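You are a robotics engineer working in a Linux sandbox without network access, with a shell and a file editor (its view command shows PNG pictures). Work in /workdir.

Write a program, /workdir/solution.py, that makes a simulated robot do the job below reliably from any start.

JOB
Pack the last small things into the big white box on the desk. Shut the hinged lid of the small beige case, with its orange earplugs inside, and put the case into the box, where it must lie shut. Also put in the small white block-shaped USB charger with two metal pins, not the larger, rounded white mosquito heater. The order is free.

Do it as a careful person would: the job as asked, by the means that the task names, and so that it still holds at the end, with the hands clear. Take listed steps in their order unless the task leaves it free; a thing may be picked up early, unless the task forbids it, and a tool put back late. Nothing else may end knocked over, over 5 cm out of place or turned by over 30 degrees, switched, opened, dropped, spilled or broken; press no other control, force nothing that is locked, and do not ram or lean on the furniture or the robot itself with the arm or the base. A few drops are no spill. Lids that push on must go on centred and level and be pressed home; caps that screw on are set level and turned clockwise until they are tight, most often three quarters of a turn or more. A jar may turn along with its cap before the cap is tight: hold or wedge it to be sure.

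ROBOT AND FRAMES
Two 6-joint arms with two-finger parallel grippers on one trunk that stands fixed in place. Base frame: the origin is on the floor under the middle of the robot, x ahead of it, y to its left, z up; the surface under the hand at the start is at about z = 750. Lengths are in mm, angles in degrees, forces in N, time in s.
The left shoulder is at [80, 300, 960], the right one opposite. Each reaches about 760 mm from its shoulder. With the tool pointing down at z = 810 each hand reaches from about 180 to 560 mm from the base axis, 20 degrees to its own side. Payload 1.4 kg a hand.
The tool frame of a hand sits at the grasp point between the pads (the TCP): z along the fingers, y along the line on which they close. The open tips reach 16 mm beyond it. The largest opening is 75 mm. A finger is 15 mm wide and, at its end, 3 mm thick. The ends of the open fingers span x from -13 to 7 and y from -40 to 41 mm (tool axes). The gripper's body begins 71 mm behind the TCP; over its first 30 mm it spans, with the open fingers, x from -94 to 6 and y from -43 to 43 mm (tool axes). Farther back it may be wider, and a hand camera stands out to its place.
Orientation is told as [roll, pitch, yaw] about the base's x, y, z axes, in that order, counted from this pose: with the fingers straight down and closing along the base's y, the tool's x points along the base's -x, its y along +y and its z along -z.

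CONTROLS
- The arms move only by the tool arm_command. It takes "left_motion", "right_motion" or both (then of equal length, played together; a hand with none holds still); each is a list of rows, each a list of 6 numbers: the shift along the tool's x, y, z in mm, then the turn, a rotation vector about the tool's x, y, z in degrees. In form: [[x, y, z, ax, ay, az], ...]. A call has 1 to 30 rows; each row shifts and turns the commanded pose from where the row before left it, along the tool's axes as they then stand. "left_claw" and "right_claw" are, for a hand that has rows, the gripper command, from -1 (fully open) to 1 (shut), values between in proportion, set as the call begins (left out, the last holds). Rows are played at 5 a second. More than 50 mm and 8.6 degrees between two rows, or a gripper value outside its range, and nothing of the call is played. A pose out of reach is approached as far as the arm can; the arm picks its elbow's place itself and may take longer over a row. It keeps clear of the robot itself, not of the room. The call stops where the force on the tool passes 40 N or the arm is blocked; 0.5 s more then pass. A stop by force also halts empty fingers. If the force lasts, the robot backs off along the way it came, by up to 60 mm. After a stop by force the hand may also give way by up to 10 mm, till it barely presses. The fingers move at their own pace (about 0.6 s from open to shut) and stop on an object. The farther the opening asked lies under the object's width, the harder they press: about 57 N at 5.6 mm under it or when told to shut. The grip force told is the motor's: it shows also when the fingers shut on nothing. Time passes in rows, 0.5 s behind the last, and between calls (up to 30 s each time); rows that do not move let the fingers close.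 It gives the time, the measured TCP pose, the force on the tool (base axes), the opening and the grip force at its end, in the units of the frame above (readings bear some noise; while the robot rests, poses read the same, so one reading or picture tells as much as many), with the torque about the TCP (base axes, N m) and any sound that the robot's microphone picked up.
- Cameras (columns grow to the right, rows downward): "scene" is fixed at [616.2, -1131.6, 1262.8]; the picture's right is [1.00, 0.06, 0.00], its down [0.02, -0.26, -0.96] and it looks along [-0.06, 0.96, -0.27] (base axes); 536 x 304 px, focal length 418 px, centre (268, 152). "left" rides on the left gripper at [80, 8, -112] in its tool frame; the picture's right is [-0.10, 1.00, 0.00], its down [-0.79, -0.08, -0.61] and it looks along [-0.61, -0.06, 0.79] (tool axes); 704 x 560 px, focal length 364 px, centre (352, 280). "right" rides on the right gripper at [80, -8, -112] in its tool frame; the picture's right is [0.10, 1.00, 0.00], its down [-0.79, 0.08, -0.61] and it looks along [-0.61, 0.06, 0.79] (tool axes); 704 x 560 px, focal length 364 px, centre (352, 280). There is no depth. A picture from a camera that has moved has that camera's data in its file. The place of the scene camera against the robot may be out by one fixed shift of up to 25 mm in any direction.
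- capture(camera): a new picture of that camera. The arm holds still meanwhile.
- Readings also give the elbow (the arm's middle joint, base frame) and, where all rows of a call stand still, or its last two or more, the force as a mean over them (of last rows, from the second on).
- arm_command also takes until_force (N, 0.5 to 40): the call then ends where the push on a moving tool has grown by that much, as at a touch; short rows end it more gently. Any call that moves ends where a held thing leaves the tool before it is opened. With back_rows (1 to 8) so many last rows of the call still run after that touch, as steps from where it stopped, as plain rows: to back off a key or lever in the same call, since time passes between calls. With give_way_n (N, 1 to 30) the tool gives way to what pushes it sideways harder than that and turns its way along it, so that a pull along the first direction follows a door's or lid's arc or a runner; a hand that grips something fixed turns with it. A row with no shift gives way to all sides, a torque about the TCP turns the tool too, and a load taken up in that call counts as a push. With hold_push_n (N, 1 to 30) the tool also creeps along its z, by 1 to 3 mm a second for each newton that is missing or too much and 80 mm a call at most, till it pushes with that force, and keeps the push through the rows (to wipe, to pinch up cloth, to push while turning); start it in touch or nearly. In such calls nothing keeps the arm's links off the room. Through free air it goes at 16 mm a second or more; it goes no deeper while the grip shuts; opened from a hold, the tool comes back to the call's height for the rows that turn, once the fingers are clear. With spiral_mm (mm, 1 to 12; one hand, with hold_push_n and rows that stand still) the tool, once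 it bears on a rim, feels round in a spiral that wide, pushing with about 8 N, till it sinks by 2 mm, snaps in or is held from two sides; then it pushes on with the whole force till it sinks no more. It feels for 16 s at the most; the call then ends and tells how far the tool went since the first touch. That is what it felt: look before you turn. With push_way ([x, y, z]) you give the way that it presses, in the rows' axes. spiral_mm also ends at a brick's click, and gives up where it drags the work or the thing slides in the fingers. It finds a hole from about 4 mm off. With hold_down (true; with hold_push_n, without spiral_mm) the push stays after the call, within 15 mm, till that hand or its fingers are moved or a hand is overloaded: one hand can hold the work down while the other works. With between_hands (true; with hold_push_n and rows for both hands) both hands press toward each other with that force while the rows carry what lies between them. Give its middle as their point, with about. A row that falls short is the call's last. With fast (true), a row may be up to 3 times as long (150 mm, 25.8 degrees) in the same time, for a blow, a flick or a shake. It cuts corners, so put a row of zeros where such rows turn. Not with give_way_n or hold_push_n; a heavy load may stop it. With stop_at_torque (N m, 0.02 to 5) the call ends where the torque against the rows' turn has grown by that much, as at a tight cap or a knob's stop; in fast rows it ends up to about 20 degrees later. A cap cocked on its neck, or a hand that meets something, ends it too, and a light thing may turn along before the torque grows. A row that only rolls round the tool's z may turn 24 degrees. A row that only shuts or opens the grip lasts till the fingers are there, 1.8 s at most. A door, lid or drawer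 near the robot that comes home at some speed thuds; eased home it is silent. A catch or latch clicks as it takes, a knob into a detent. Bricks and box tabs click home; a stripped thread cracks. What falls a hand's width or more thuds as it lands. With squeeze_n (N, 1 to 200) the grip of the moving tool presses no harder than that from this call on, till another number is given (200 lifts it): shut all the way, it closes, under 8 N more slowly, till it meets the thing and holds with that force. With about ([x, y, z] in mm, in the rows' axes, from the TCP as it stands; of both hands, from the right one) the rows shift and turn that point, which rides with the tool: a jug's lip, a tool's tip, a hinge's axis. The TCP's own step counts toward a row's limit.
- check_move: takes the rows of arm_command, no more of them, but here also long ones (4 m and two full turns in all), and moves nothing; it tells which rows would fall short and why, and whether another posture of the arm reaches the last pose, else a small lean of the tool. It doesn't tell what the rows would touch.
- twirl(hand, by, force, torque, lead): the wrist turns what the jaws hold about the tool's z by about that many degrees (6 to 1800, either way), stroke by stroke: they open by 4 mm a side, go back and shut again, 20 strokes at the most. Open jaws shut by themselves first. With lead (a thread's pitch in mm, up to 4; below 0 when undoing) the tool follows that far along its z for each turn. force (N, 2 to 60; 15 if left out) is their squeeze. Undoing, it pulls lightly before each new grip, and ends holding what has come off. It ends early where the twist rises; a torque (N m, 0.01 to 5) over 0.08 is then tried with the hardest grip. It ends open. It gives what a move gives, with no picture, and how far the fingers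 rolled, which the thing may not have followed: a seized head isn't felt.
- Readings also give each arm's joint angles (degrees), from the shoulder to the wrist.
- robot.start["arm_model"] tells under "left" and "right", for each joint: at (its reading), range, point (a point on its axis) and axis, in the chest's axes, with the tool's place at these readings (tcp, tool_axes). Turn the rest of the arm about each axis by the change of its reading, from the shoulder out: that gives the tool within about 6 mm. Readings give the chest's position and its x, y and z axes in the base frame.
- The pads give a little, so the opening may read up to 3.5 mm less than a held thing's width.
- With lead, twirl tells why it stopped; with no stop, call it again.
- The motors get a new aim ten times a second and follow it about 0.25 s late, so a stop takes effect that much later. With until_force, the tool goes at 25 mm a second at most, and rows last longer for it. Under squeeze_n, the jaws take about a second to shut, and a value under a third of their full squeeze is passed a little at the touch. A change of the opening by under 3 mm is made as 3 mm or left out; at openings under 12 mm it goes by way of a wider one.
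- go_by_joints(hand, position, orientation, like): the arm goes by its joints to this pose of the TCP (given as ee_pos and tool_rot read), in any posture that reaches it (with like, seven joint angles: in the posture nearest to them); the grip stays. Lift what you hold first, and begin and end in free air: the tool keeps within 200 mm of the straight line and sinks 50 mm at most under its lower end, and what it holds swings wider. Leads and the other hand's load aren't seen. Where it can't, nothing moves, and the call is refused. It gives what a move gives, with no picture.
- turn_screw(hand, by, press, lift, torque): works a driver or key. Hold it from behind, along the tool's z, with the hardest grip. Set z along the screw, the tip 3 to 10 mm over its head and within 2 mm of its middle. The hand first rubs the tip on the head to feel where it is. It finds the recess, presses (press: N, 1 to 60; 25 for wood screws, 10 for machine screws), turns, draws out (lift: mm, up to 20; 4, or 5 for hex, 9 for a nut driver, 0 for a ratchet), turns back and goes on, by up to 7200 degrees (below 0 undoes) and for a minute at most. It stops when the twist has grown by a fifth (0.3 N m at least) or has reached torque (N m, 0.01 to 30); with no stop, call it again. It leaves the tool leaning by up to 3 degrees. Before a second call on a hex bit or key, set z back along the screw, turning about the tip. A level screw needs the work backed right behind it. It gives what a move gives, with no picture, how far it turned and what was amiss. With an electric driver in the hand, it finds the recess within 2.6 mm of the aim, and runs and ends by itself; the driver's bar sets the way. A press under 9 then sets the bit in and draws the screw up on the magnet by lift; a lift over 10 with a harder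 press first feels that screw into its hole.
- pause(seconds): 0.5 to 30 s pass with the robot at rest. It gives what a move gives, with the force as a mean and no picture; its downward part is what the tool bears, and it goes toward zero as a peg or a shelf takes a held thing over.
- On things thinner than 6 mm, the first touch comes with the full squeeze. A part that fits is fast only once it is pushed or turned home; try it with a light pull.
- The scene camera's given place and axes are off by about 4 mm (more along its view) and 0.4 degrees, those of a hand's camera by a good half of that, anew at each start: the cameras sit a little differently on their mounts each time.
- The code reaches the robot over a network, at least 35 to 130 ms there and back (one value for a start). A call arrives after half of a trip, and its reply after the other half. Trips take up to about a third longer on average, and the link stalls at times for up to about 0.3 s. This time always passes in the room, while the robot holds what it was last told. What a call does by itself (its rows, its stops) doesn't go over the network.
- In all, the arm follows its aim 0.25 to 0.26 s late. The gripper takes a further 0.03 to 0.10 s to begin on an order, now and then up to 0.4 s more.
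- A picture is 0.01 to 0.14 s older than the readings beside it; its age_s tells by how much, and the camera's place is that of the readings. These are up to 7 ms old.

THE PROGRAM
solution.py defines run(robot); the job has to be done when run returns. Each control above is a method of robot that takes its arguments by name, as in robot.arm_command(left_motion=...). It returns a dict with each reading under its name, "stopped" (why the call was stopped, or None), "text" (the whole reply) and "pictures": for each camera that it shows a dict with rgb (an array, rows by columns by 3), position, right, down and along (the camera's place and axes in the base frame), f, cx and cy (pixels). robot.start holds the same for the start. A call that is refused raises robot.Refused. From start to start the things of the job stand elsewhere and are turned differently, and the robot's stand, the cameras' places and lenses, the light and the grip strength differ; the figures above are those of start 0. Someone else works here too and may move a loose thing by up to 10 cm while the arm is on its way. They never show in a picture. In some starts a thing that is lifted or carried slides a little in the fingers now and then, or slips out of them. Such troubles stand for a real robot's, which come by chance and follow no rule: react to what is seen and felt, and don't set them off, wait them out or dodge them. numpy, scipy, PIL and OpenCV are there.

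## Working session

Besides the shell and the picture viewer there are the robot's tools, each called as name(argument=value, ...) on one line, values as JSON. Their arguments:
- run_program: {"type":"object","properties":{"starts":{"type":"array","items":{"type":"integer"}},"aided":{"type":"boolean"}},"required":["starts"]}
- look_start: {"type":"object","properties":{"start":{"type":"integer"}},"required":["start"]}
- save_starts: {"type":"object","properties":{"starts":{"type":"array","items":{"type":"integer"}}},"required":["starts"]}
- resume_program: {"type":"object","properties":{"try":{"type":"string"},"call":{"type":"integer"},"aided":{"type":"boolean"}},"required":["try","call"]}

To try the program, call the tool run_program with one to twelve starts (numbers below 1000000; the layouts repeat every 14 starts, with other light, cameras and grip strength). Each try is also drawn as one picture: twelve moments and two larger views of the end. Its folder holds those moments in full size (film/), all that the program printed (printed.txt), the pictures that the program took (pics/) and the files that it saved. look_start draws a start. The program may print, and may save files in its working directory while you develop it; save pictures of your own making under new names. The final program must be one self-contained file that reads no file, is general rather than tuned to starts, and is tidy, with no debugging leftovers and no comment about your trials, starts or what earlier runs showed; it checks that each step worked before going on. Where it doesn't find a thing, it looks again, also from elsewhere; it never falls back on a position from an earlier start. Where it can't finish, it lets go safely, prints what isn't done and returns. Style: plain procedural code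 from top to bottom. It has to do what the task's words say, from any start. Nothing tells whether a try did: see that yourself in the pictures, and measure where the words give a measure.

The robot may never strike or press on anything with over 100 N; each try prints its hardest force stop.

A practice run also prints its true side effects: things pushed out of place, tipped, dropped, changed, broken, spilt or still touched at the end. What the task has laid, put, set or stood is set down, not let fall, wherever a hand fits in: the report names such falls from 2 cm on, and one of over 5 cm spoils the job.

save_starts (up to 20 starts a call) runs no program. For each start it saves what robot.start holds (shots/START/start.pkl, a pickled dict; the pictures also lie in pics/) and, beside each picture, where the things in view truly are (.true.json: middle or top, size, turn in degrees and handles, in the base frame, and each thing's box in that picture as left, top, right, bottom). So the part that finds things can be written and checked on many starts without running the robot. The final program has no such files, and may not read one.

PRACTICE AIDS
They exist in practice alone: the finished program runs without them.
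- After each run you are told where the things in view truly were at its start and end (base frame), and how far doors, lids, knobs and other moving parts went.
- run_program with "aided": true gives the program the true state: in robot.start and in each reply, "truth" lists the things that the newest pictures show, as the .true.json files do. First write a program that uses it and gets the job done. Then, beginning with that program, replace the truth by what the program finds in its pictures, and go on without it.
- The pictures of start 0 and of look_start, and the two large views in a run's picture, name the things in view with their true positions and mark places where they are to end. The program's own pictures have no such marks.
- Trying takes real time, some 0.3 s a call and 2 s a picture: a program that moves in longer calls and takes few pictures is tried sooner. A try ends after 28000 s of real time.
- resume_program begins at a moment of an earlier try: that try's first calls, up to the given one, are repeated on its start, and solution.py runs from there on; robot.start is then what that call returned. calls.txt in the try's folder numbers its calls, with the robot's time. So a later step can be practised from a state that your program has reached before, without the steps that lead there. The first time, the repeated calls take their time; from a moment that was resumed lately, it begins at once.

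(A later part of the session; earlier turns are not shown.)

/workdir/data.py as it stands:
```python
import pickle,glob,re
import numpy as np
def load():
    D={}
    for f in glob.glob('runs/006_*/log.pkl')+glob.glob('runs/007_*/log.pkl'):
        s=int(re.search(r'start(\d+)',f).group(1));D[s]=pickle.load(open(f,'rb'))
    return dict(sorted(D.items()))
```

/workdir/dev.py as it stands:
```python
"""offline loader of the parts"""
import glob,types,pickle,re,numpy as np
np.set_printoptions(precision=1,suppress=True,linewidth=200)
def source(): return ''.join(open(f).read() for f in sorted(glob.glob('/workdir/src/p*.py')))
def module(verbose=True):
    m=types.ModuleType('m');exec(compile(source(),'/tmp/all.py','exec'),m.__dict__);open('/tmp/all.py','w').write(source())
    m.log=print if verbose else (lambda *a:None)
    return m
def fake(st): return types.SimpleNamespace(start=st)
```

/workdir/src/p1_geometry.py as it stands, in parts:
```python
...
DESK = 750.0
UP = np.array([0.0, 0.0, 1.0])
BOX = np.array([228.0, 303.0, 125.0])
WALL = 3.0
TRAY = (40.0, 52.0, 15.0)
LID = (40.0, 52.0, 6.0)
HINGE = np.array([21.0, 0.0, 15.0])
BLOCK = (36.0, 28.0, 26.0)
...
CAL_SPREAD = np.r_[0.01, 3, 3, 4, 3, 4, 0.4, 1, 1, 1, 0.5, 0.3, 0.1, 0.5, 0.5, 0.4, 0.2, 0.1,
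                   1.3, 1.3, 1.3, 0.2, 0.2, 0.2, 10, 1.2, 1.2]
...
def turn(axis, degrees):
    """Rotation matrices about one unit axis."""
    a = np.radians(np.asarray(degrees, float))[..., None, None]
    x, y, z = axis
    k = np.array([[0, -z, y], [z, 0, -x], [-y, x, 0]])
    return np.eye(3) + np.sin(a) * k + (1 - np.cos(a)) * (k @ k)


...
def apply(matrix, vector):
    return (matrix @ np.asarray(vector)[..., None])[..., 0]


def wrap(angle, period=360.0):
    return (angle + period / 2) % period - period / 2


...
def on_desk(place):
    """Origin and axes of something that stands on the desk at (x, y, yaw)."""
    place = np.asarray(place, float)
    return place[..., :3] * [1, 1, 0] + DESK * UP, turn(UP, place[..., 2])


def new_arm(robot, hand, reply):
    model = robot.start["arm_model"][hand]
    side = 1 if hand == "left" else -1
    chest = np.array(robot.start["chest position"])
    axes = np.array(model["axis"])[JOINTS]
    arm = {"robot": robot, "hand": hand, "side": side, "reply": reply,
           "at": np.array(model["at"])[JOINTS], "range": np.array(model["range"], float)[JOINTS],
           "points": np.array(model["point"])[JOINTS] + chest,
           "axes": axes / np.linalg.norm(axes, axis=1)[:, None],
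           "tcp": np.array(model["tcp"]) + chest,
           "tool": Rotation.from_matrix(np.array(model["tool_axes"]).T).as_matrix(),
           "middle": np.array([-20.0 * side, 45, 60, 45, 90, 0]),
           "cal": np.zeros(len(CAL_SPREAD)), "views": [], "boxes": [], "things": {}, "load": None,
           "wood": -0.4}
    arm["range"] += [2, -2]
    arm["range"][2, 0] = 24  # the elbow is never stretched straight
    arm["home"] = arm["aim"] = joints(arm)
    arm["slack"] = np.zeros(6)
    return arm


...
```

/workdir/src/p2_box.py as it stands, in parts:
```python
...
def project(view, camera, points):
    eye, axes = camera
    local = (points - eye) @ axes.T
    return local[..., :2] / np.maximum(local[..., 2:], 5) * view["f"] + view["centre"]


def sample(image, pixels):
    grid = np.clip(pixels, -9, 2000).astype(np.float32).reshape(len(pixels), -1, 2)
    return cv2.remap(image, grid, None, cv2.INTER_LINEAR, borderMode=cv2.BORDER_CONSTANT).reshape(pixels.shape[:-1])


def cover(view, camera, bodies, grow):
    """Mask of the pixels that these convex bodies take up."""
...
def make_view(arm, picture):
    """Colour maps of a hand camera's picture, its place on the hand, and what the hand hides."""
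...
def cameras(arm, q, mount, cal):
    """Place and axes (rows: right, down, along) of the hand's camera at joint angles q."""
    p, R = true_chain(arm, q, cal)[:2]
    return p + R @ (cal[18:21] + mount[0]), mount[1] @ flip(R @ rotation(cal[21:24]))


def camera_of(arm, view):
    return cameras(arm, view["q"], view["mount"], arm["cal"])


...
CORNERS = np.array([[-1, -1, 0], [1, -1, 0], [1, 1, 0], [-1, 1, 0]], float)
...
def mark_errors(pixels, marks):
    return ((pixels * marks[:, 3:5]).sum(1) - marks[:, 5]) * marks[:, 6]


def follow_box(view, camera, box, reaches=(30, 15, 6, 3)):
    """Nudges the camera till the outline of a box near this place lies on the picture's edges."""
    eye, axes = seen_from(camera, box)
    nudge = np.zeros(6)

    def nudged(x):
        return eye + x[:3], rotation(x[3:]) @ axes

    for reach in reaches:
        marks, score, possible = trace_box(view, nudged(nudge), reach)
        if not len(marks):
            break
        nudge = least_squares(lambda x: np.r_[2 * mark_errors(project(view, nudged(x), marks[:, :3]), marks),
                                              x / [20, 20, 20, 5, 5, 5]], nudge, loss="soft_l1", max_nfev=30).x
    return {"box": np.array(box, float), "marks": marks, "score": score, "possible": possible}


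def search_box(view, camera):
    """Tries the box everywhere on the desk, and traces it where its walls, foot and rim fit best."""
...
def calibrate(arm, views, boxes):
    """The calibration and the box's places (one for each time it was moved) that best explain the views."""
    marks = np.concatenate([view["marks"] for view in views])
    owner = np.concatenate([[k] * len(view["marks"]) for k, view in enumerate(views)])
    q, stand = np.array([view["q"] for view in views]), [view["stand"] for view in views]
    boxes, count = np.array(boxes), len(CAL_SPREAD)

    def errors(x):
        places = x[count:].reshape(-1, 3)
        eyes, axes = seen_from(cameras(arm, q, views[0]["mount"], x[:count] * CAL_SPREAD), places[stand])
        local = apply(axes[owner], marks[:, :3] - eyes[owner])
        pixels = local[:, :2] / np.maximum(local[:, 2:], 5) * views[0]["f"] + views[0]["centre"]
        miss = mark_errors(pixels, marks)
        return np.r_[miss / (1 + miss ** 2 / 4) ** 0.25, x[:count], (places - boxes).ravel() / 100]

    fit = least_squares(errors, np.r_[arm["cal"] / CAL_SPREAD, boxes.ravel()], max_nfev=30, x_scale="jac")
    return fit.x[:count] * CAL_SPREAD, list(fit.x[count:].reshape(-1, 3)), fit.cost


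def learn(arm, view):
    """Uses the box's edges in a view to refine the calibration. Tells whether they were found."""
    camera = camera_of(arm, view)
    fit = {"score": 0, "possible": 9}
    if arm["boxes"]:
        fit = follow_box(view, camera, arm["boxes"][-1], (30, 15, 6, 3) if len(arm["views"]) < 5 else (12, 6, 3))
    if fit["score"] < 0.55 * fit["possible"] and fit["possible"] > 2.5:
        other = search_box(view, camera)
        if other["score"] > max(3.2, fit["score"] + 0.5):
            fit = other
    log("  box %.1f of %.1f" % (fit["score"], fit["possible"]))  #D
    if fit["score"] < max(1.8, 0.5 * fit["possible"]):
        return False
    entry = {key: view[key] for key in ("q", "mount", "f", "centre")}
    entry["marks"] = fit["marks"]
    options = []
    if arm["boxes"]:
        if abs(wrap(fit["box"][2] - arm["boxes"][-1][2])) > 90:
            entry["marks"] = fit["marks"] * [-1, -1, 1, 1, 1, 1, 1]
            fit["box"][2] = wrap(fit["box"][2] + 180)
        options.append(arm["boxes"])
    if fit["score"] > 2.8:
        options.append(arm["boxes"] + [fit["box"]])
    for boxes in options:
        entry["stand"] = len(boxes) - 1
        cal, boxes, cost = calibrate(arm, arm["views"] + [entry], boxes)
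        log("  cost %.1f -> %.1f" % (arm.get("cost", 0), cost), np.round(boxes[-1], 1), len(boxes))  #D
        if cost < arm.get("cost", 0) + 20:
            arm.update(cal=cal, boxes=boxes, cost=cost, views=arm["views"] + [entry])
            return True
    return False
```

```bash
cd /workdir && python3 - <<'E'
f='src/p2_box.py';s=open(f).read()
s=s.replace('''    return {"box": np.array(box, float), "marks": marks, "score": score, "possible": possible}''','''    miss = mark_errors(project(view, nudged(nudge), marks[:, :3]), marks)
    score -= 0.05 * np.minimum(miss ** 2, 4).sum() + 0.1 * (nudge[2] / 20) ** 2
    return {"box": np.array(box, float), "marks": marks, "score": score, "possible": possible}''')
a=s.index('def learn')
s=s[:a]+'''def learn(arm, view):
    """Refines the calibration by the box's edges in a view, and notices if the box was moved."""
    camera = camera_of(arm, view)
    fit = {"score": 0, "possible": 9}
    if arm["boxes"]:
        fit = follow_box(view, camera, arm["boxes"][-1], (30, 15, 6, 3) if len(arm["views"]) < 5 else (15, 6, 3))
    if fit["possible"] > 3 and fit["score"] < 0.7 * fit["possible"]:
        other = search_box(view, camera)
        if other["score"] > max(2.8, fit["score"] + 0.8):
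            fit = other
    log("  box %.1f of %.1f" % (fit["score"], fit["possible"]))  #D
    if fit["score"] < 1.5:
        return False
    entry = {key: view[key] for key in ("q", "mount", "f", "centre")}
    entry["marks"] = fit["marks"]
    options = []
    if arm["boxes"]:
        if abs(wrap(fit["box"][2] - arm["boxes"][-1][2])) > 90:
            entry["marks"] = fit["marks"] * [-1, -1, 1, 1, 1, 1, 1]
            fit["box"][2] = wrap(fit["box"][2] + 180)
        options.append((arm["views"], arm["boxes"]))
    if fit["score"] > 2.8:
        options.append((arm["views"], arm["boxes"] + [fit["box"]]) if len(arm["views"]) > 3 else ([], [fit["box"]]))
    for views, boxes in options:
        entry["stand"] = len(boxes) - 1
        cal, boxes, cost = calibrate(arm, views + [entry], boxes)
        log("  cost %.1f -> %.1f" % (arm["cost"], cost), np.round(boxes[-1], 1), len(boxes), len(views))  #D
        if cost < arm["cost"] + 25:
            arm.update(cal=cal, boxes=boxes, cost=cost, views=views + [entry])
            return True
    return False


'''
open(f,'w').write(s)
f='src/p1_geometry.py';s=open(f).read()
s=s.replace('''"wood": -0.4}''','''"cost": 0.0, "wood": -0.4}''')
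open(f,'w').write(s)
E
cat > src/p3_things.py <<'E'
# ---------------------------------------------------------------- the case and the charger

def rounded_block(size, corner, top, foot):
    """Points on the surface of a block that stands on the origin and has rounded edges."""
    points = []
    for radius, height, sense in ((top, size[2] - top, 1), (foot, foot, -1)):
        for rise in np.radians([0, 30, 60, 90]):
            out = max(corner - radius * (1 - np.cos(rise)), 0)
            for k, (sx, sy) in enumerate(((1, 1), (-1, 1), (-1, -1), (1, -1))):
                for a in np.radians([0, 30, 60, 90]) + k * np.pi / 2:
                    points.append([sx * (size[0] / 2 - corner) + out * np.cos(a),
                                   sy * (size[1] / 2 - corner) + out * np.sin(a),
                                   height + sense * radius * np.sin(rise)])
    return np.array(points)


TRAY_POINTS = rounded_block(TRAY, 8, 3, 6)
LID_POINTS = rounded_block(LID, 4, 2, 2) + TRAY[2] * UP - HINGE
SIZES = {"case": (TRAY[0], TRAY[1], TRAY[2] + LID[2]), "charger": BLOCK,
         "upright charger": (BLOCK[2], BLOCK[1], BLOCK[0])}
BLOCK_POINTS = {shape: rounded_block(SIZES[shape], 3, 3, 3) for shape in ("charger", "upright charger")}


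def bodies_of(shape, state):
    """The convex parts of a thing at state (x, y, yaw, lid angle). The case's hinge is on its +x side."""
    origin, axes = on_desk(state[:3])
    if shape == "case":
        parts = [TRAY_POINTS, LID_POINTS @ turn((0, 1, 0), state[3]).T + HINGE]
    else:
        parts = [BLOCK_POINTS[shape]]
    return np.array(parts) @ axes.T + origin


def trace_thing(view, camera, shape, state, reach):
    """Finds the step from wood to pale along a thing's outline.

    Gives rows of (part, two model points, share between them, normal, offset), the number of
    outline samples that were in view, and the number of all of them.
    """
    pixels = project(view, camera, bodies_of(shape, state)).astype(np.float32)
    hulls = [cv2.convexHull(part, returnPoints=False)[:, 0] for part in pixels]
    offsets = np.arange(-reach, reach + 0.1, 0.5)
    marks, shown, whole = [np.zeros((0, 7))], 0, 0
    for k, hull in enumerate(hulls):
        corners = pixels[k, hull]
        sides = np.roll(corners, -1, 0) - corners
        lengths = np.linalg.norm(sides, axis=1) + 1e-6
        ends = np.r_[0, np.cumsum(lengths)]
        run = np.linspace(0, ends[-1], 80, endpoint=False)
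        side = np.searchsorted(ends, run, "right") - 1
        share = (run - ends[side]) / lengths[side]
        at = corners[side] + share[:, None] * sides[side]
        normal = np.c_[-sides[side, 1], sides[side, 0]] / lengths[side, None]
        outer = np.ones(len(run), bool)
        if len(hulls) > 1:
            other = pixels[1 - k, hulls[1 - k]]
            outer = np.array([cv2.pointPolygonTest(other, (float(u), float(v)), True) < -1 for u, v in at])
        usable = outer & (sample(view["clear"], at) > 0.99)
        whole, shown = whole + outer.sum(), shown + usable.sum()
        grid = at[:, None] + offsets[:, None] * normal[:, None]
        step = sample(view["pale"], grid + normal[:, None]) - sample(view["pale"], grid - normal[:, None])
        step = np.maximum(step, 0) * sample(view["clear"], grid)
        best = (step * (1 - 0.4 * (offsets / reach) ** 2)).argmax(1)
        weight = np.maximum(step - 0.6 * step[np.arange(len(best)), best][:, None], 0)
        weight = weight * (np.abs(offsets - offsets[best][:, None]) <= 2) + 1e-9
        edge = at + ((weight @ offsets) / weight.sum(1))[:, None] * normal
        usable &= sample(view["blue"], edge + 2.5 * normal) - sample(view["blue"], edge - 2.5 * normal) > 0.12
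        marks.append(np.c_[np.full(len(run), k), hull[side], np.roll(hull, -1)[side], share, normal,
                           (edge * normal).sum(1)][usable])
    return np.concatenate(marks), shown, whole


def outline_errors(view, camera, shape, state, marks):
    pixels = project(view, camera, bodies_of(shape, state))
    part, a, b = marks[:, :3].T.astype(int)
    share = marks[:, 3:4]
    return ((pixels[part, a] * (1 - share) + pixels[part, b] * share) * marks[:, 4:6]).sum(1) - marks[:, 6]


def fit_thing(view, camera, shape, state):
    """Fits a thing's outline to the picture; its score is the share of the outline that is met."""
    def errors(x):
        shifted = (camera[0] + x[4] * UP, camera[1])
        return np.r_[outline_errors(view, shifted, shape, x, marks), (x - start) / [15, 15, 15, 30, 0.5]]

    start = x = np.r_[state, 0.0]
    scale = max(1.0, 0.5 * view["f"] / np.linalg.norm(on_desk(state[:3])[0] - camera[0]))
    for reach in (7, 4, 3, 2):
        marks, shown, whole = trace_thing(view, (camera[0] + x[4] * UP, camera[1]), shape, x, reach * scale)
        if len(marks) < 20:
            return {"shape": shape, "state": x[:4], "score": 0.0}
        x = least_squares(errors, x, loss="cauchy", f_scale=reach * scale / 2.5, max_nfev=12).x
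    met = (np.abs(errors(x)[:len(marks)]) < 1.2 * scale).sum()
    return {"shape": shape, "state": x[:4], "score": met / max(shown, 0.8 * whole), "rise": x[4]}


def desk_point(view, camera, pixel, height):
    ray = np.r_[(pixel - view["centre"]) / view["f"], 1] @ camera[1]
    return camera[0] + ray * (DESK + height - camera[0][2]) / min(ray[2], -1e-3)


def guess_things(view, camera, blob):
    """For each shape, the states whose silhouettes overlap a blob best."""
    rows, columns = np.nonzero(blob)
    middle = np.array([columns.mean(), rows.mean()])
    window = np.s_[max(rows.min() - 60, 0):rows.max() + 60, max(columns.min() - 60, 0):columns.max() + 60]
    corner = np.array([window[1].start, window[0].start])
    blob, clear = blob[window], view["clear"][window] > 0
    guesses = []
    for shape, lids, sweep in (("case", (0,), 180), ("case", (30, 60, 100), 360), ("charger", (0,), 180),
                               ("upright charger", (0,), 90)):
        tries = []
        for lid in lids:
            for yaw in range(0, sweep, 15):
                state = np.r_[desk_point(view, camera, middle, 13)[:2], yaw, lid]
                for _ in range(2):
                    mask = np.zeros(blob.shape, np.uint8)
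                    for part in project(view, camera, bodies_of(shape, state)) - corner:
                        cv2.fillConvexPoly(mask, cv2.convexHull(np.int32(np.rint(np.clip(part, -5000, 5000)))), 1)
                    mask = (mask > 0) & clear
                    overlap = (mask & blob).sum() / (mask | blob).sum()
                    if mask.any():
                        centroid = np.argwhere(mask).mean(0)[::-1] + corner
                        state[:2] += (desk_point(view, camera, middle, 13) - desk_point(view, camera, centroid, 13))[:2]
                tries.append((overlap, state))
        tries.sort(key=lambda item: -item[0])
        guesses += [(overlap, shape, state) for overlap, state in tries[:3] if overlap > 0.55]
    return guesses


def find_things(arm, view):
    """The case and the charger, as far as this view shows them on the desk outside the box."""
    camera = camera_of(arm, view)
    origin, axes = on_desk(arm["boxes"][-1])
    box = np.concatenate([CORNERS * BOX / 2, CORNERS * BOX / 2 + BOX[2] * UP])
    box = np.linspace(box[:, None], box[None], 9).reshape(-1, 3) @ axes.T + origin
    box = box[(box - camera[0]) @ camera[1][2] > 20]
    view["clear"] = view["free"] * ~cover(view, camera, [box] if len(box) else [], 4)
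    blue = np.where((view["clear"] > 0) & (view["rgb"][..., 1] > 18), view["blue"], view["wood"])
    blue = cv2.GaussianBlur(np.float32(np.maximum(blue, view["wood"])), (0, 0), 1)
    pale = np.uint8(cv2.morphologyEx(blue, cv2.MORPH_TOPHAT, np.ones((141, 141), np.uint8)) > 0.27)
    pale = cv2.morphologyEx(pale, cv2.MORPH_OPEN, np.ones((3, 3), np.uint8))
    pale = cv2.morphologyEx(pale, cv2.MORPH_CLOSE, cv2.getStructuringElement(cv2.MORPH_ELLIPSE, (9, 9)))
    found = {}
    for contour in cv2.findContours(pale, cv2.RETR_EXTERNAL, cv2.CHAIN_APPROX_NONE)[0]:
        point = desk_point(view, camera, contour[:, 0].mean(0), 13)
        depth = (point - camera[0]) @ camera[1][2]
        if not (200 < point[0] < 800 and abs(point[1]) < 550
                and 450 < cv2.contourArea(contour) * (depth / view["f"]) ** 2 < 7000):
            continue
        blob = cv2.drawContours(np.zeros_like(pale), [contour], 0, 1, -1) > 0
        fits = [dict(fit_thing(view, camera, shape, state), overlap=overlap)
                for overlap, shape, state in guess_things(view, camera, blob)]
        log("  blob", np.round(point[:2]), [(f["shape"][:4], round(float(f["overlap"]), 2), round(float(f["score"]), 2)) for f in sorted(fits, key=lambda f: -f["score"])[:4]])  #D
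        if fits:
            best = max(fits, key=lambda fit: fit["score"] + 0.5 * fit["overlap"])
            name = best["shape"].split()[-1]
            if best["score"] > max(0.6, found.get(name, {}).get("score", 0)):
                found[name] = best
    return found


E
cat > t13.py <<'E'
from dev import *
from data import load
import time,sys
m=module(len(sys.argv)>1);D=load()
for s,(st,log) in D.items():
    if len(sys.argv)>1 and s!=int(sys.argv[1]): continue
    arm=m.new_arm(fake(st),'right',st);o='';m.make_view(arm,st['pictures']['right']);Vs={}
    t=time.time()
    for k in (1,2,3,4,5,0,12,13,6,7,8,9,10,11):
        arm['reply']=log[k][2];V=Vs[k]=m.make_view(arm,log[k][3]['pictures']['right'])
        c=arm['cost'];ok=m.learn(arm,V);o+=' %d:%s'%(k,'%.0f'%(arm['cost']-c) if ok else '-')
    print(s,o,np.array(arm['boxes']),'%.1fs'%(time.time()-t));t=time.time()
    b=arm['boxes'][-1];o={'case':'','charger':''}
    for k in (0,1,2,3,4,5,6,7,8,9,10,11):
        for n,f in m.find_things(arm,Vs[k]).items():
            x=f['state'].copy();x[:2]=(m.turn(m.UP,-1-b[2])@np.r_[x[:2]-b[:2],0])[:2]+[736,-13];x[2]=m.wrap(x[2]-b[2]-1,360 if n=='case' else 180)
            x[:2]-=[480,50] if n=='case' else [500,-138]
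            o[n]+=' %d:%s%.0f,%.0f,%.0f,%.0f/%.2f'%(k,'U'*(f['shape'][0]=='u'),*x,f['score'])
    for n in o: print('    ',n[:4],o[n])
    print('    %.1fs'%(time.time()-t))
E
python3 t13.py
```

```text
0  1:0 2:1 3:2 4:2 5:3 0:2 12:5 13:1 6:4 7:- 8:- 9:1 10:0 11:- [[731.2 -58.3  -1.3]] 2.0s
     case  0:0,-1,1,101/0.97 2:23,-0,180,35/0.70 3:3,-9,93,36/0.72 5:-1,-2,1,101/0.96 6:-0,-2,1,102/0.88 7:-2,-2,1,100/0.77 9:-2,-1,2,103/0.87 10:-3,0,-1,101/0.87
     char  0:2,0,-88,0/0.95 2:2,0,-89,0/0.85 3:0,-3,-88,0/0.96 4:1,-0,-89,0/0.91 5:1,-1,-88,0/1.00 6:2,-1,-89,-0/0.91 7:-1,-2,-88,0/1.00 8:-1,-1,-89,0/1.00 9:0,-1,-89,0/0.91
    4.7s
2  1:2 2:1 3:2 4:1 5:1 0:3 12:3 13:7 6:1 7:0 8:- 9:- 10:- 11:- [[708.8 -23.8  -2.4]] 2.2s
     case  0:1,0,2,102/0.93 1:0,-2,1,102/0.91 2:-5,-3,0,100/0.98 5:1,3,1,103/0.80 6:1,0,1,102/0.84 7:-0,3,2,101/0.69 10:-4,-1,0,103/0.76
     char  0:4,1,-88,0/0.96 1:2,-0,-88,0/0.90 2:0,-0,-89,0/0.89 3:2,0,-88,0/1.00 4:0,-1,-89,0/0.90 5:2,-2,-88,0/1.00 6:3,1,-88,0/0.90 7:2,0,-88,0/1.00 8:2,-0,-88,0/1.00 9:1,2,-88,0/0.93 10:-1,1,-89,0/0.89
    4.8s
3  1:1 2:0 3:2 4:1 5:2 0:4 12:3 13:0 6:3 7:1 8:- 9:0 10:- 11:- [[738.6  -1.   -0.8]] 1.9s
     case  0:-0,-1,1,101/0.93 2:44,-2,-180,85/0.94 3:5,-6,93,14/0.76 5:-0,-2,1,101/0.84 6:-0,-2,2,102/0.87 7:-1,9,-1,103/0.62 9:-0,-1,2,102/0.92 10:-5,-1,0,102/0.81 11:-2,-2,-180,-51/0.68
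     char  0:2,-0,-88,0/1.00 2:2,-1,-89,0/0.89 3:3,-3,-88,0/1.00 4:1,1,-89,0/0.90 5:2,-2,-88,0/1.00 6:2,-0,-88,0/0.91 7:2,-3,-88,0/1.00 8:2,-3,-88,0/1.00 9:1,-1,-88,0/0.94 10:2,-2,-89,0/0.84
    4.7s
4  1:0 2:1 3:1 4:1 5:1 0:3 12:5 13:1 6:3 7:4 8:- 9:1 10:- 11:- [[734.2  -8.9  -1.1]] 3.2s
     case  0:0,0,1,102/0.95 1:-5,-5,0,100/0.84 2:-7,-1,0,100/0.89 5:-0,1,1,102/0.91 6:-1,-2,1,101/0.89 7:-2,-2,1,101/0.79 9:-1,1,1,104/0.92 10:-5,-1,0,101/0.81
     char  0:2,1,-88,0/0.99 2:1,1,-89,0/0.70 3:-0,-3,-89,0/0.99 4:1,0,-89,0/0.90 5:1,-0,-88,0/1.00 6:1,0,-88,0/0.90 7:-1,-2,-89,0/1.00 8:-1,-3,-89,-0/1.00 9:-1,-0,-88,0/0.91
    5.1s
5  1:0 2:2 3:1 4:1 5:1 0:2 12:3 13:2 6:2 7:2 8:- 9:1 10:1 11:- [[736.4 -12.3  -1.1]] 5.8s
     case  0:2,-2,2,102/0.93 1:-6,-8,1,100/0.88 2:20,-4,-180,35/0.61 4:137,-544,66,-11/0.74 5:3,-4,1,101/0.92 6:1,-4,2,101/0.88 9:2,-2,1,104/0.90 10:-3,-3,1,101/0.71
     char  0:2,-2,-88,-0/0.96 3:5,-3,-89,0/1.00 4:-1,1,-88,-0/0.90 5:3,-4,-88,0/1.00 6:1,-1,-88,0/0.89 7:5,-2,-88,0/0.99 8:4,-2,-89,0/1.00 9:1,-2,-88,0/0.91
    4.5s
7  1:0 2:1 3:3 4:1 5:2 0:2 12:2 13:1 6:3 7:4 8:- 9:2 10:- 11:- [[738.7 -15.6  -1.7]] 1.6s
     case  0:2,0,1,101/0.96 1:-3,-5,1,101/0.84 5:3,1,1,101/0.86 6:0,-2,1,101/0.88 7:1,3,-0,100/0.77 9:2,2,1,103/0.90 10:-4,-1,0,102/0.79 11:-4,-3,-179,-46/0.80
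     char  0:4,0,-88,0/0.99 2:1,0,-89,0/0.61 3:3,1,-89,0/1.00 4:-1,0,-89,0/0.90 5:5,-0,-88,0/1.00 6:2,-1,-88,0/0.91 7:2,0,-89,0/1.00 8:2,-1,-89,0/1.00 9:2,-1,-88,0/0.93 10:1,-1,-89,0/0.91
    5.0s
9  1:0 2:1 3:1 4:0 5:0 0:2 12:2 13:1 6:2 7:1 8:- 9:1 10:- 11:- [[735.6 -25.1  -2.3]] 3.5s
     case  0:2,-1,1,102/0.95 2:50,1,-1,-26/0.83 5:2,-1,1,102/0.90 6:-0,-2,2,101/0.89 7:2,-2,1,100/0.73 9:2,2,1,104/0.89 10:-4,-1,1,102/0.71
     char  0:4,-0,-88,0/0.96 3:4,-1,-88,0/1.00 4:-0,1,-89,0/0.90 5:3,-2,-88,0/1.00 7:3,-2,-88,0/1.00 8:2,-2,-89,0/1.00 9:2,-0,-89,0/0.90
    3.9s
11  1:1 2:1 3:1 4:1 5:2 0:2 12:1 13:2 6:2 7:1 8:- 9:1 10:- 11:- [[746.1  -1.8  -1. ]] 4.1s
     case  0:1,-1,2,102/0.95 2:50,4,-0,-19/0.83 3:5,-9,92,20/0.79 5:0,-2,2,102/0.93 6:0,-2,2,101/0.84 7:-1,-5,1,101/0.70 9:-1,-0,2,103/0.92 10:-4,0,0,101/0.74
     char  0:3,0,-88,0/0.99 3:1,-3,-89,0/1.00 4:2,1,-89,0/0.90 5:1,-3,-88,0/1.00 7:-0,-3,-89,-0/1.00 8:-0,-4,-89,0/1.00 9:0,1,-88,0/0.93
    4.1s
13  1:1 2:1 3:2 4:1 5:1 0:3 12:1 13:3 6:2 7:9 8:- 9:2 10:- 11:- [[747.8 -10.3  -1.3]] 2.2s
     case  0:2,-0,1,102/0.95 2:51,-0,-180,84/0.92 5:2,1,1,102/0.86 6:0,-2,1,101/0.88 7:1,1,0,101/0.67 9:1,1,1,104/0.91 10:-5,-1,-0,103/0.78
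     char  0:3,-0,-89,0/0.99 3:2,-1,-89,0/1.00 4:0,0,-89,0/0.90 5:3,-0,-88,0/1.00 6:1,-1,-89,0/0.91 7:3,-1,-89,0/1.00 8:2,-2,-89,0/1.00 9:1,-1,-89,0/0.93
    5.4s
```

```bash
cd /workdir && cat > t14.py <<'E'
from dev import *
from data import load
import cv2
m=module(False);D=load();ims=[]
for s in(13,4):
    st,log=D[s]
    arm=m.new_arm(fake(st),'right',st);m.make_view(arm,st['pictures']['right']);Vs={}
    for k in (1,2,3,4,5,0,12,13,6,7,8,9,10,11):
        arm['reply']=log[k][2];V=Vs[k]=m.make_view(arm,log[k][3]['pictures']['right']);m.learn(arm,V)
    x=m.find_things(arm,Vs[9])['case']['state']
    for k in(9,7,10,11):
        V=Vs[k];cam=m.camera_of(arm,V);U=m.project(V,cam,m.bodies_of('case',x));c=(U.reshape(-1,2).max(0)+U.reshape(-1,2).min(0))/2
        r=int(np.ptp(U.reshape(-1,2),axis=0).max()/2+15);z=420/(2*r)
        M=np.array([[z,0,210-z*c[0]],[0,z,210-z*c[1]]])
        im=cv2.warpAffine(log[k][3]['pictures']['right']['rgb'][...,::-1],M,(420,420),flags=cv2.INTER_CUBIC)
        im=np.uint8(np.clip(im*1.5,0,255))
        for u in U:
            u=cv2.convexHull(np.float32(u*z+M[:,2]));cv2.polylines(im,[np.int32(u*16)],True,(255,0,255),1,cv2.LINE_AA,4)
        ims.append(im[::-1,::-1])
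cv2.imwrite('m.png',np.vstack([np.hstack(ims[i:i+4]) for i in range(0,8,4)]))
E
python3 t14.py
```

```text
(no output)
```

View /workdir/m.png

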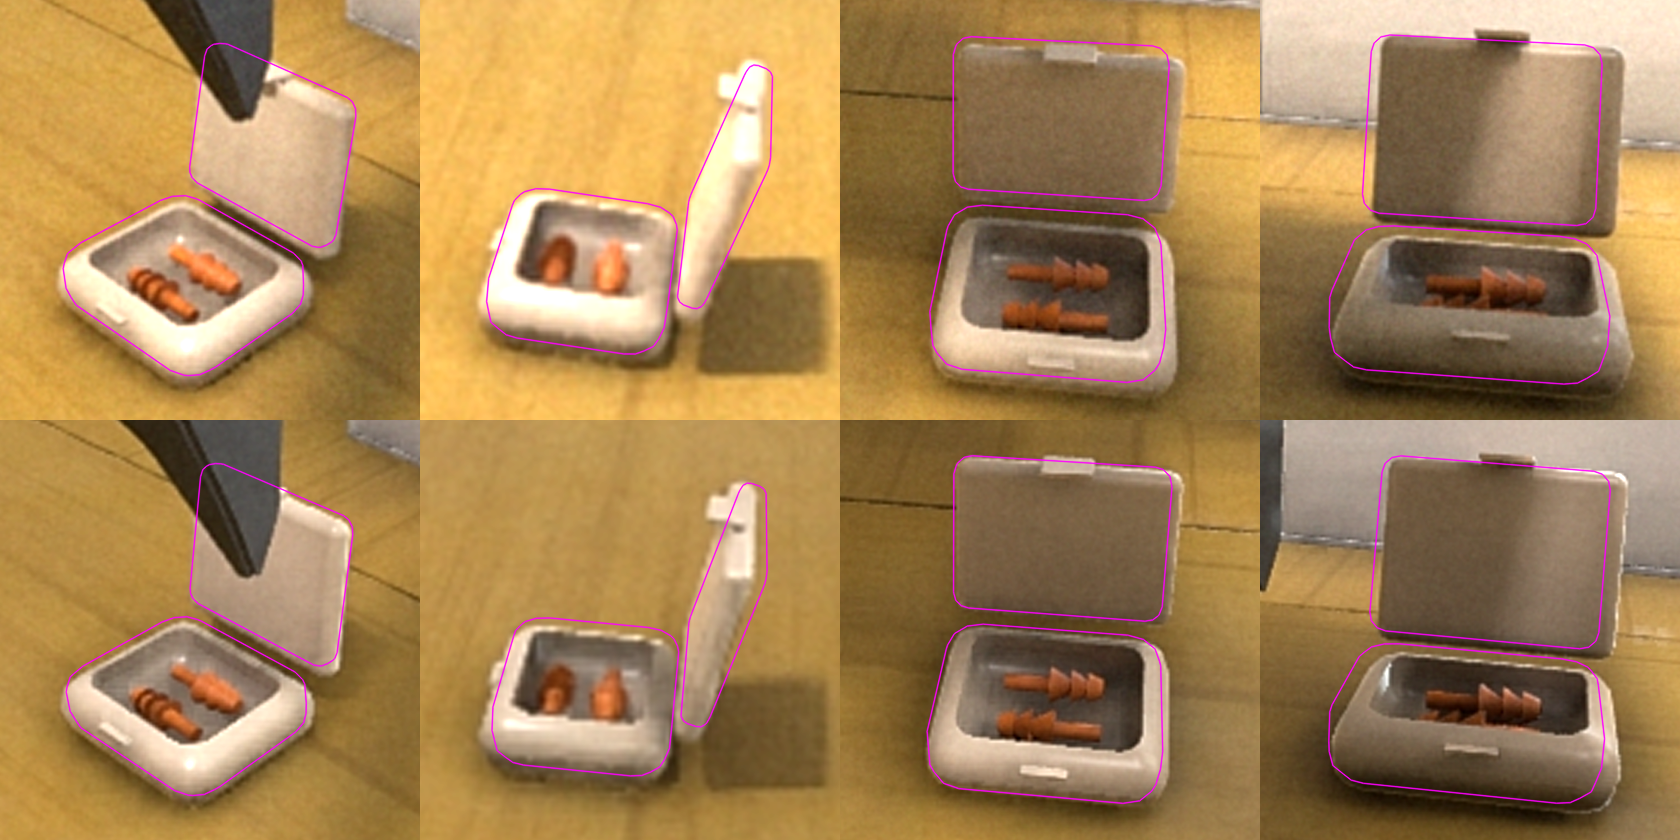

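```bash
cd /workdir && cat > t15.py <<'E'
from dev import *
from data import load
from scipy.optimize import least_squares
np.set_printoptions(precision=2)
m=module(False);D=load();S={'case':[],'charger':[]}
for s,(st,log) in D.items():
    arm=m.new_arm(fake(st),'right',st);m.make_view(arm,st['pictures']['right']);Vs={}
    for k in (1,2,3,4,5,0,12,13,6,7,8,9,10,11):
        arm['reply']=log[k][2];V=Vs[k]=m.make_view(arm,log[k][3]['pictures']['right']);m.learn(arm,V)
    if s in(2,11,0,9): continue
    for k in(5,6,7,8,9,10):
        for n,f in m.find_things(arm,Vs[k]).items():
            if n=='case' and abs(f['state'][3]-100)>8: continue
            V={a:Vs[k][a] for a in('f','centre','clear','pale','blue')}
            S[n].append([V,m.camera_of(arm,Vs[k]),np.r_[f['state'],f['rise']],k])
def setshape(n,p):
    if n=='case':
        m.TRAY_POINTS=m.rounded_block((p[0],p[1],15),p[2],p[3],p[4])
        m.LID_POINTS=m.rounded_block((p[5],p[6],p[7]),p[8],1.5,1.5)+[p[9],0,15+p[10]]-m.HINGE
    else: m.BLOCK_POINTS['charger']=m.rounded_block(p[:3],p[3],p[4],p[4])
for n,p0,sg in(('case',np.array([40,52,8,5,6,40,52,5,4,0,0.]),np.array([.2,.2,3,3,3,1,.3,2,2,1,1])),('charger',np.array([36,28,26,3,3.]),np.array([.2,.2,.2,3,3]))):
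    p=p0.copy();L=S[n]
    for it in range(4):
        setshape(n,p);Js=[];rs=[];sc=[];ri={}
        for e in L:
            V,cam,x,k=e
            M=m.trace_thing(V,(cam[0]+x[4]*m.UP,cam[1]),n,x,3)[0]
            def err(x): return np.r_[m.outline_errors(V,(cam[0]+x[4]*m.UP,cam[1]),n,x,M),x[4]/2,(x[3]-100)/2*(n=='case'),x[3]*(n!='case')]
            r=least_squares(err,x,loss='cauchy');e[2]=x=r.x;r0=err(x);w=1/np.sqrt(1+r0**2)
            Jx=np.array([(err(x+d*.01)-r0)/.01 for d in np.eye(5)]).T*w[:,None];Jp=[]
            for d in np.eye(len(p)): setshape(n,p+d*.01);Jp.append((err(x)-r0)/.01)
            setshape(n,p);Jp=np.array(Jp).T*w[:,None];P=np.eye(len(r0))-Jx@np.linalg.pinv(Jx)
            Js.append(P@Jp);rs.append(P@(r0*w));sc.append(np.median(np.abs(r0)));ri.setdefault(k,[]).append(x[4])
        J=np.r_[np.vstack(Js)/5,np.diag(1/sg)];r=np.r_[np.concatenate(rs)/5,(p-p0)/sg]
        print(n,len(L),p,'%.2f'%np.mean(sc),{k:(round(np.mean(v),1).item(),round(np.std(v),1).item()) for k,v in ri.items()});p=p-np.linalg.lstsq(J,r)[0]
E
python3 t15.py
```

```text
case 24 [40. 52.  8.  5.  6. 40. 52.  5.  4.  0.  0.] 0.42 {5: (-1.1, 0.8), 6: (-1.8, 0.7), 7: (0.1, 1.1), 9: (-0.7, 0.5), 10: (-4.6, 0.8)}
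case 24 [40.07 51.99  7.26  5.11  7.77 40.46 52.05  5.57  3.57  0.41  0.1 ] 0.29 {5: (-3.0, 1.0), 6: (-3.5, 0.7), 7: (-0.2, 1.3), 9: (-3.3, 0.5), 10: (-4.7, 0.8)}
case 24 [40.06 51.99  6.93  5.6   8.42 40.51 52.04  5.33  3.54  0.76  0.12] 0.28 {5: (-5.3, 1.0), 6: (-5.1, 0.6), 7: (-1.0, 1.4), 9: (-5.1, 0.5), 10: (-5.3, 0.8)}
case 24 [40.06 51.98  6.8   5.86  8.76 40.49 52.03  5.16  3.66  0.92  0.08] 0.28 {5: (-6.6, 0.9), 6: (-6.0, 0.6), 7: (-1.5, 1.5), 9: (-6.1, 0.5), 10: (-5.7, 0.9)}
charger 27 [36. 28. 26.  3.  3.] 0.11 {5: (-0.9, 1.1), 6: (-0.8, 0.7), 7: (-0.7, 0.2), 8: (0.1, 0.4), 9: (-0.5, 0.6), 10: (0.4, 0.4)}
charger 27 [36.   28.04 26.    3.09  3.13] 0.11 {5: (-1.4, 1.1), 6: (-1.1, 0.7), 7: (-0.9, 0.2), 8: (0.0, 0.4), 9: (-0.8, 0.6), 10: (0.0, 0.5)}
charger 27 [36.   28.04 26.    3.1   3.15] 0.11 {5: (-1.5, 1.1), 6: (-1.1, 0.7), 7: (-1.0, 0.2), 8: (0.0, 0.4), 9: (-0.8, 0.6), 10: (-0.1, 0.4)}
charger 27 [36.   28.04 26.    3.11  3.16] 0.11 {5: (-1.5, 1.1), 6: (-1.1, 0.7), 7: (-1.0, 0.2), 8: (-0.0, 0.4), 9: (-0.8, 0.6), 10: (-0.1, 0.4)}
```

```bash
cd /workdir && sed -i 's/np.array(\[.2,.2,3,3,3,1,.3,2,2,1,1\])/np.array([2,2,3,3,3,2,2,2,2,1,1])/; s/x\[4\]\/2,/x[4]*2,/; s/range(4)/range(6)/' t15.py && python3 t15.py | sed -n '5,6p;12p'
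```

```text
case 24 [41.59 53.61  7.11  6.78  8.27 41.53 53.59  5.25  3.76  0.52  0.57] 0.27 {5: (0.0, 0.1), 6: (-0.9, 0.6), 7: (1.1, 1.6), 9: (-1.3, 0.6), 10: (-0.9, 0.8)}
case 24 [41.7  53.69  7.15  7.02  8.32 41.55 53.66  5.24  3.77  0.56  0.56] 0.26 {5: (0.0, 0.1), 6: (-1.0, 0.6), 7: (1.0, 1.5), 9: (-1.4, 0.6), 10: (-0.9, 0.8)}
charger 27 [36.03 28.06 26.    3.    3.04] 0.12 {5: (-0.4, 0.6), 6: (-0.5, 0.6), 7: (-0.3, 0.1), 8: (0.2, 0.3), 9: (-0.3, 0.5), 10: (0.2, 0.2)}
```

```bash
cd /workdir && python3 - <<'E'
f='src/p1_geometry.py';s=open(f).read()
s=s.replace('''TRAY = (40.0, 52.0, 15.0)
LID = (40.0, 52.0, 6.0)''','''TRAY = (41.5, 53.5, 15.0)
LID = (41.5, 53.5, 5.5)''')
s=s.replace('''    arm["slack"] = np.zeros(6)
''','''    arm["slack"] = arm["offset"] = np.zeros(6)
''')
open(f,'w').write(s)
f='src/p2_box.py';s=open(f).read()
s=s.replace('return p + R @ (cal[18:21] + mount[0]), mount[1]','return p + apply(R, cal[18:21] + mount[0]), mount[1]')
s=s.replace('''    boxes, count = np.array(boxes), len(CAL_SPREAD)
''','''    mounts = [np.array([view["mount"][k] for view in views]) for k in (0, 1)]
    boxes, count = np.array(boxes), len(CAL_SPREAD)
''').replace('cameras(arm, q, views[0]["mount"], x','cameras(arm, q, mounts, x')
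open(f,'w').write(s)
f='src/p3_things.py';s=open(f).read()
s=s.replace('''rounded_block(TRAY, 8, 3, 6)''','''rounded_block(TRAY, 7.5, 7, 8)''').replace('''rounded_block(LID, 4, 2, 2) + TRAY[2] * UP - HINGE''','''rounded_block(LID, 4, 1.5, 1.5) + [0.5, 0, TRAY[2] + 0.5] - HINGE''')
s=s.replace('''(x, y, yaw, lid angle). The case's hinge is on its +x side."""''','''(x, y, yaw, lid angle, height). The hinge is on the +x side."""''')
s=s.replace("return np.array(parts) @ axes.T + origin","return np.array(parts) @ axes.T + origin + state[4] * UP")
a=s.index('def fit_thing');b=s.index('def desk_point')
s=s[:a]+'''def fit_thing(view, camera, shape, start):
    """Fits a thing's outline to the picture; its score is the share of the outline that is met."""
    def errors(x):
        return np.r_[outline_errors(view, camera, shape, x, marks), (x - start) / [15, 15, 15, 30, 0.4],
                     x[3] - np.clip(x[3], -3, 118)]

    state = start
    scale = max(1.0, 0.5 * view["f"] / np.linalg.norm(on_desk(state[:3])[0] - camera[0]))
    for reach in (7, 4, 3, 2):
        marks, shown, whole = trace_thing(view, camera, shape, state, reach * scale)
        if len(marks) < 20:
            return {"shape": shape, "state": state, "score": 0.0}
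        state = least_squares(errors, state, loss="cauchy", f_scale=reach * scale / 2.5, max_nfev=12).x
    met = (np.abs(errors(state)[:len(marks)]) < scale).sum()
    return {"shape": shape, "state": state, "score": met / max(shown, 0.8 * whole) * (abs(state[4]) < 12)}


'''+s[b:]
s=s.replace("13)[:2], yaw, lid]","13)[:2], yaw, lid, 0]")
s=s.replace('''        blob = cv2.drawContours(np.zeros_like(pale), [contour], 0, 1, -1) > 0
''','''        blob = cv2.drawContours(np.zeros_like(pale), [contour], 0, 1, -1)
        around = cv2.dilate(blob, np.ones((11, 11), np.uint8)) > blob
        on_wood = (view["clear"][around] > 0) & (view["blue"][around] < view["wood"] + 0.35)
        if on_wood.mean() < 0.72:
            continue
''').replace("guess_things(view, camera, blob)]","guess_things(view, camera, blob > 0)]")
open(f,'w').write(s)
E
sed -i "s/%(k,'U'\*(f\['shape'\]\[0\]=='u'),\*x,/%(k,'U'*(f['shape'][0]=='u'),*x[[0,1,3,4]],/" t13.py; python3 t13.py | grep -v 's$'
```

```text
     case  0:2,-1,99,0/1.00 2:1,-1,100,0/0.91 5:1,-2,100,0/1.00 6:-0,-3,99,1/0.96 7:-1,-2,100,0/0.76 9:-1,-2,100,1/0.97 10:-3,-1,98,3/0.90
     char  0:3,-0,0,-0/0.95 2:1,-0,0,-0/0.84 3:1,-2,0,-0/0.96 4:1,-0,0,0/0.91 5:2,-1,0,-0/1.00 6:2,-1,-0,-0/0.91 7:0,-1,0,0/1.00 8:-0,-1,0,1/1.00 9:1,-1,-0,-0/0.91
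     case  0:1,0,101,0/0.99 1:0,-2,100,2/0.99 2:-1,-1,99,2/0.99 5:1,3,102,0/0.90 6:2,-0,100,0/0.87 7:-0,2,101,-0/0.78 10:-2,0,99,-1/0.95
     char  0:3,0,0,0/0.95 1:2,0,0,0/0.90 2:1,1,0,-0/0.89 3:2,-2,0,0/1.00 4:1,-0,-0,0/0.90 5:2,-2,0,0/1.00 6:3,1,0,0/0.90 7:2,-2,0,-0/1.00 8:1,-2,-0,-1/1.00 9:1,1,0,1/0.91 10:-0,2,0,-1/0.88
     case  0:1,0,100,-0/0.99 2:51,-0,83,0/0.91 5:1,0,100,0/0.88 6:-1,-2,99,1/0.85 7:-2,9,102,-3/0.73 9:-2,-2,99,2/0.97 10:-1,-1,99,1/0.92
     char  0:2,0,0,-0/1.00 2:1,-0,0,-0/0.85 3:2,-3,0,0/1.00 4:0,1,0,0/0.90 5:2,-1,0,-0/0.99 6:1,-1,0,0/0.91 7:1,-2,0,0/1.00 8:0,-3,0,0/1.00 9:0,-1,-0,0/0.94 10:1,-1,0,-0/0.83
     case  0:1,-0,100,0/0.99 2:-2,-1,99,3/0.88 5:1,1,101,0/0.95 6:-1,-3,99,2/0.97 7:-0,2,101,-0/0.72 9:-2,-4,99,3/1.00 10:-2,-2,99,1/0.93
     char  0:2,-0,0,0/0.99 2:1,0,0,0/0.69 3:2,-1,0,0/0.99 4:0,-0,0,0/0.90 5:2,-1,0,0/1.00 6:2,-0,0,1/0.90 7:2,-2,0,1/1.00 8:1,-3,0,0/1.00 9:0,-1,0,1/0.91
     case  0:-0,-4,99,3/0.94 1:-2,-3,99,4/0.91 5:2,-1,101,0/0.92 6:-0,-4,99,2/0.97 9:-2,-5,99,3/0.98 10:-2,-2,98,3/0.83
     char  0:1,-1,0,4/0.96 3:2,-2,0,0/1.00 4:-0,1,0,2/0.90 5:1,-4,0,3/1.00 6:1,-1,0,2/0.89 7:2,-2,0,1/0.99 8:1,-2,-0,-0/1.00 9:-0,-1,0,2/0.91
     case  0:1,0,99,0/1.00 5:1,1,100,-0/0.91 6:-0,-2,99,1/0.92 7:-1,2,100,-0/0.75 9:-1,-2,99,1/1.00 10:-1,-2,99,1/0.93
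     char  0:2,0,0,-0/0.99 2:1,-0,0,-0/0.61 3:1,-2,0,-0/1.00 4:0,0,0,-0/0.90 5:2,-1,0,-0/1.00 6:2,-1,0,0/0.91 7:1,-2,0,1/1.00 8:0,-2,0,1/1.00 9:1,-1,0,0/0.93 10:1,-2,0,-0/0.88
     case  0:2,-1,100,0/1.00 2:50,-0,83,0/0.86 5:2,2,101,0/0.94 6:0,-3,99,2/0.95 7:0,1,101,-0/0.70 9:-1,-2,100,2/0.98 10:-3,-1,98,3/0.88
     char  0:3,-0,0,0/0.96 3:3,-2,0,0/1.00 4:1,0,0,0/0.90 5:3,-0,0,0/1.00 7:1,-2,0,1/1.00 8:1,-1,0,1/1.00 9:1,0,0,0/0.90
     case  0:-0,-3,99,2/1.00 5:2,-1,101,-0/0.97 6:1,-2,99,1/0.95 7:0,-0,101,-0/0.68 9:-1,-2,99,2/0.99 10:-1,-0,98,1/0.88
     char  0:3,0,-0,0/0.99 3:2,-1,0,0/1.00 4:0,0,0,3/0.90 5:2,-2,0,0/1.00 7:2,-1,0,0/1.00 8:2,-2,-0,-0/1.00 9:2,1,0,0/0.93
     case  0:1,-0,100,-0/1.00 2:51,-1,83,0/0.91 5:1,1,101,-0/0.96 6:-0,-2,99,1/0.93 7:0,4,101,-0/0.68 9:-1,-1,100,2/0.99 10:-1,-0,99,1/0.91
     char  0:2,-0,0,0/0.99 3:2,-1,0,0/1.00 4:0,0,0,0/0.90 5:2,-1,0,0/1.00 6:1,-0,0,0/0.91 7:2,-2,0,0/1.00 8:1,-2,0,-0/1.00 9:0,-1,0,0/0.93
```

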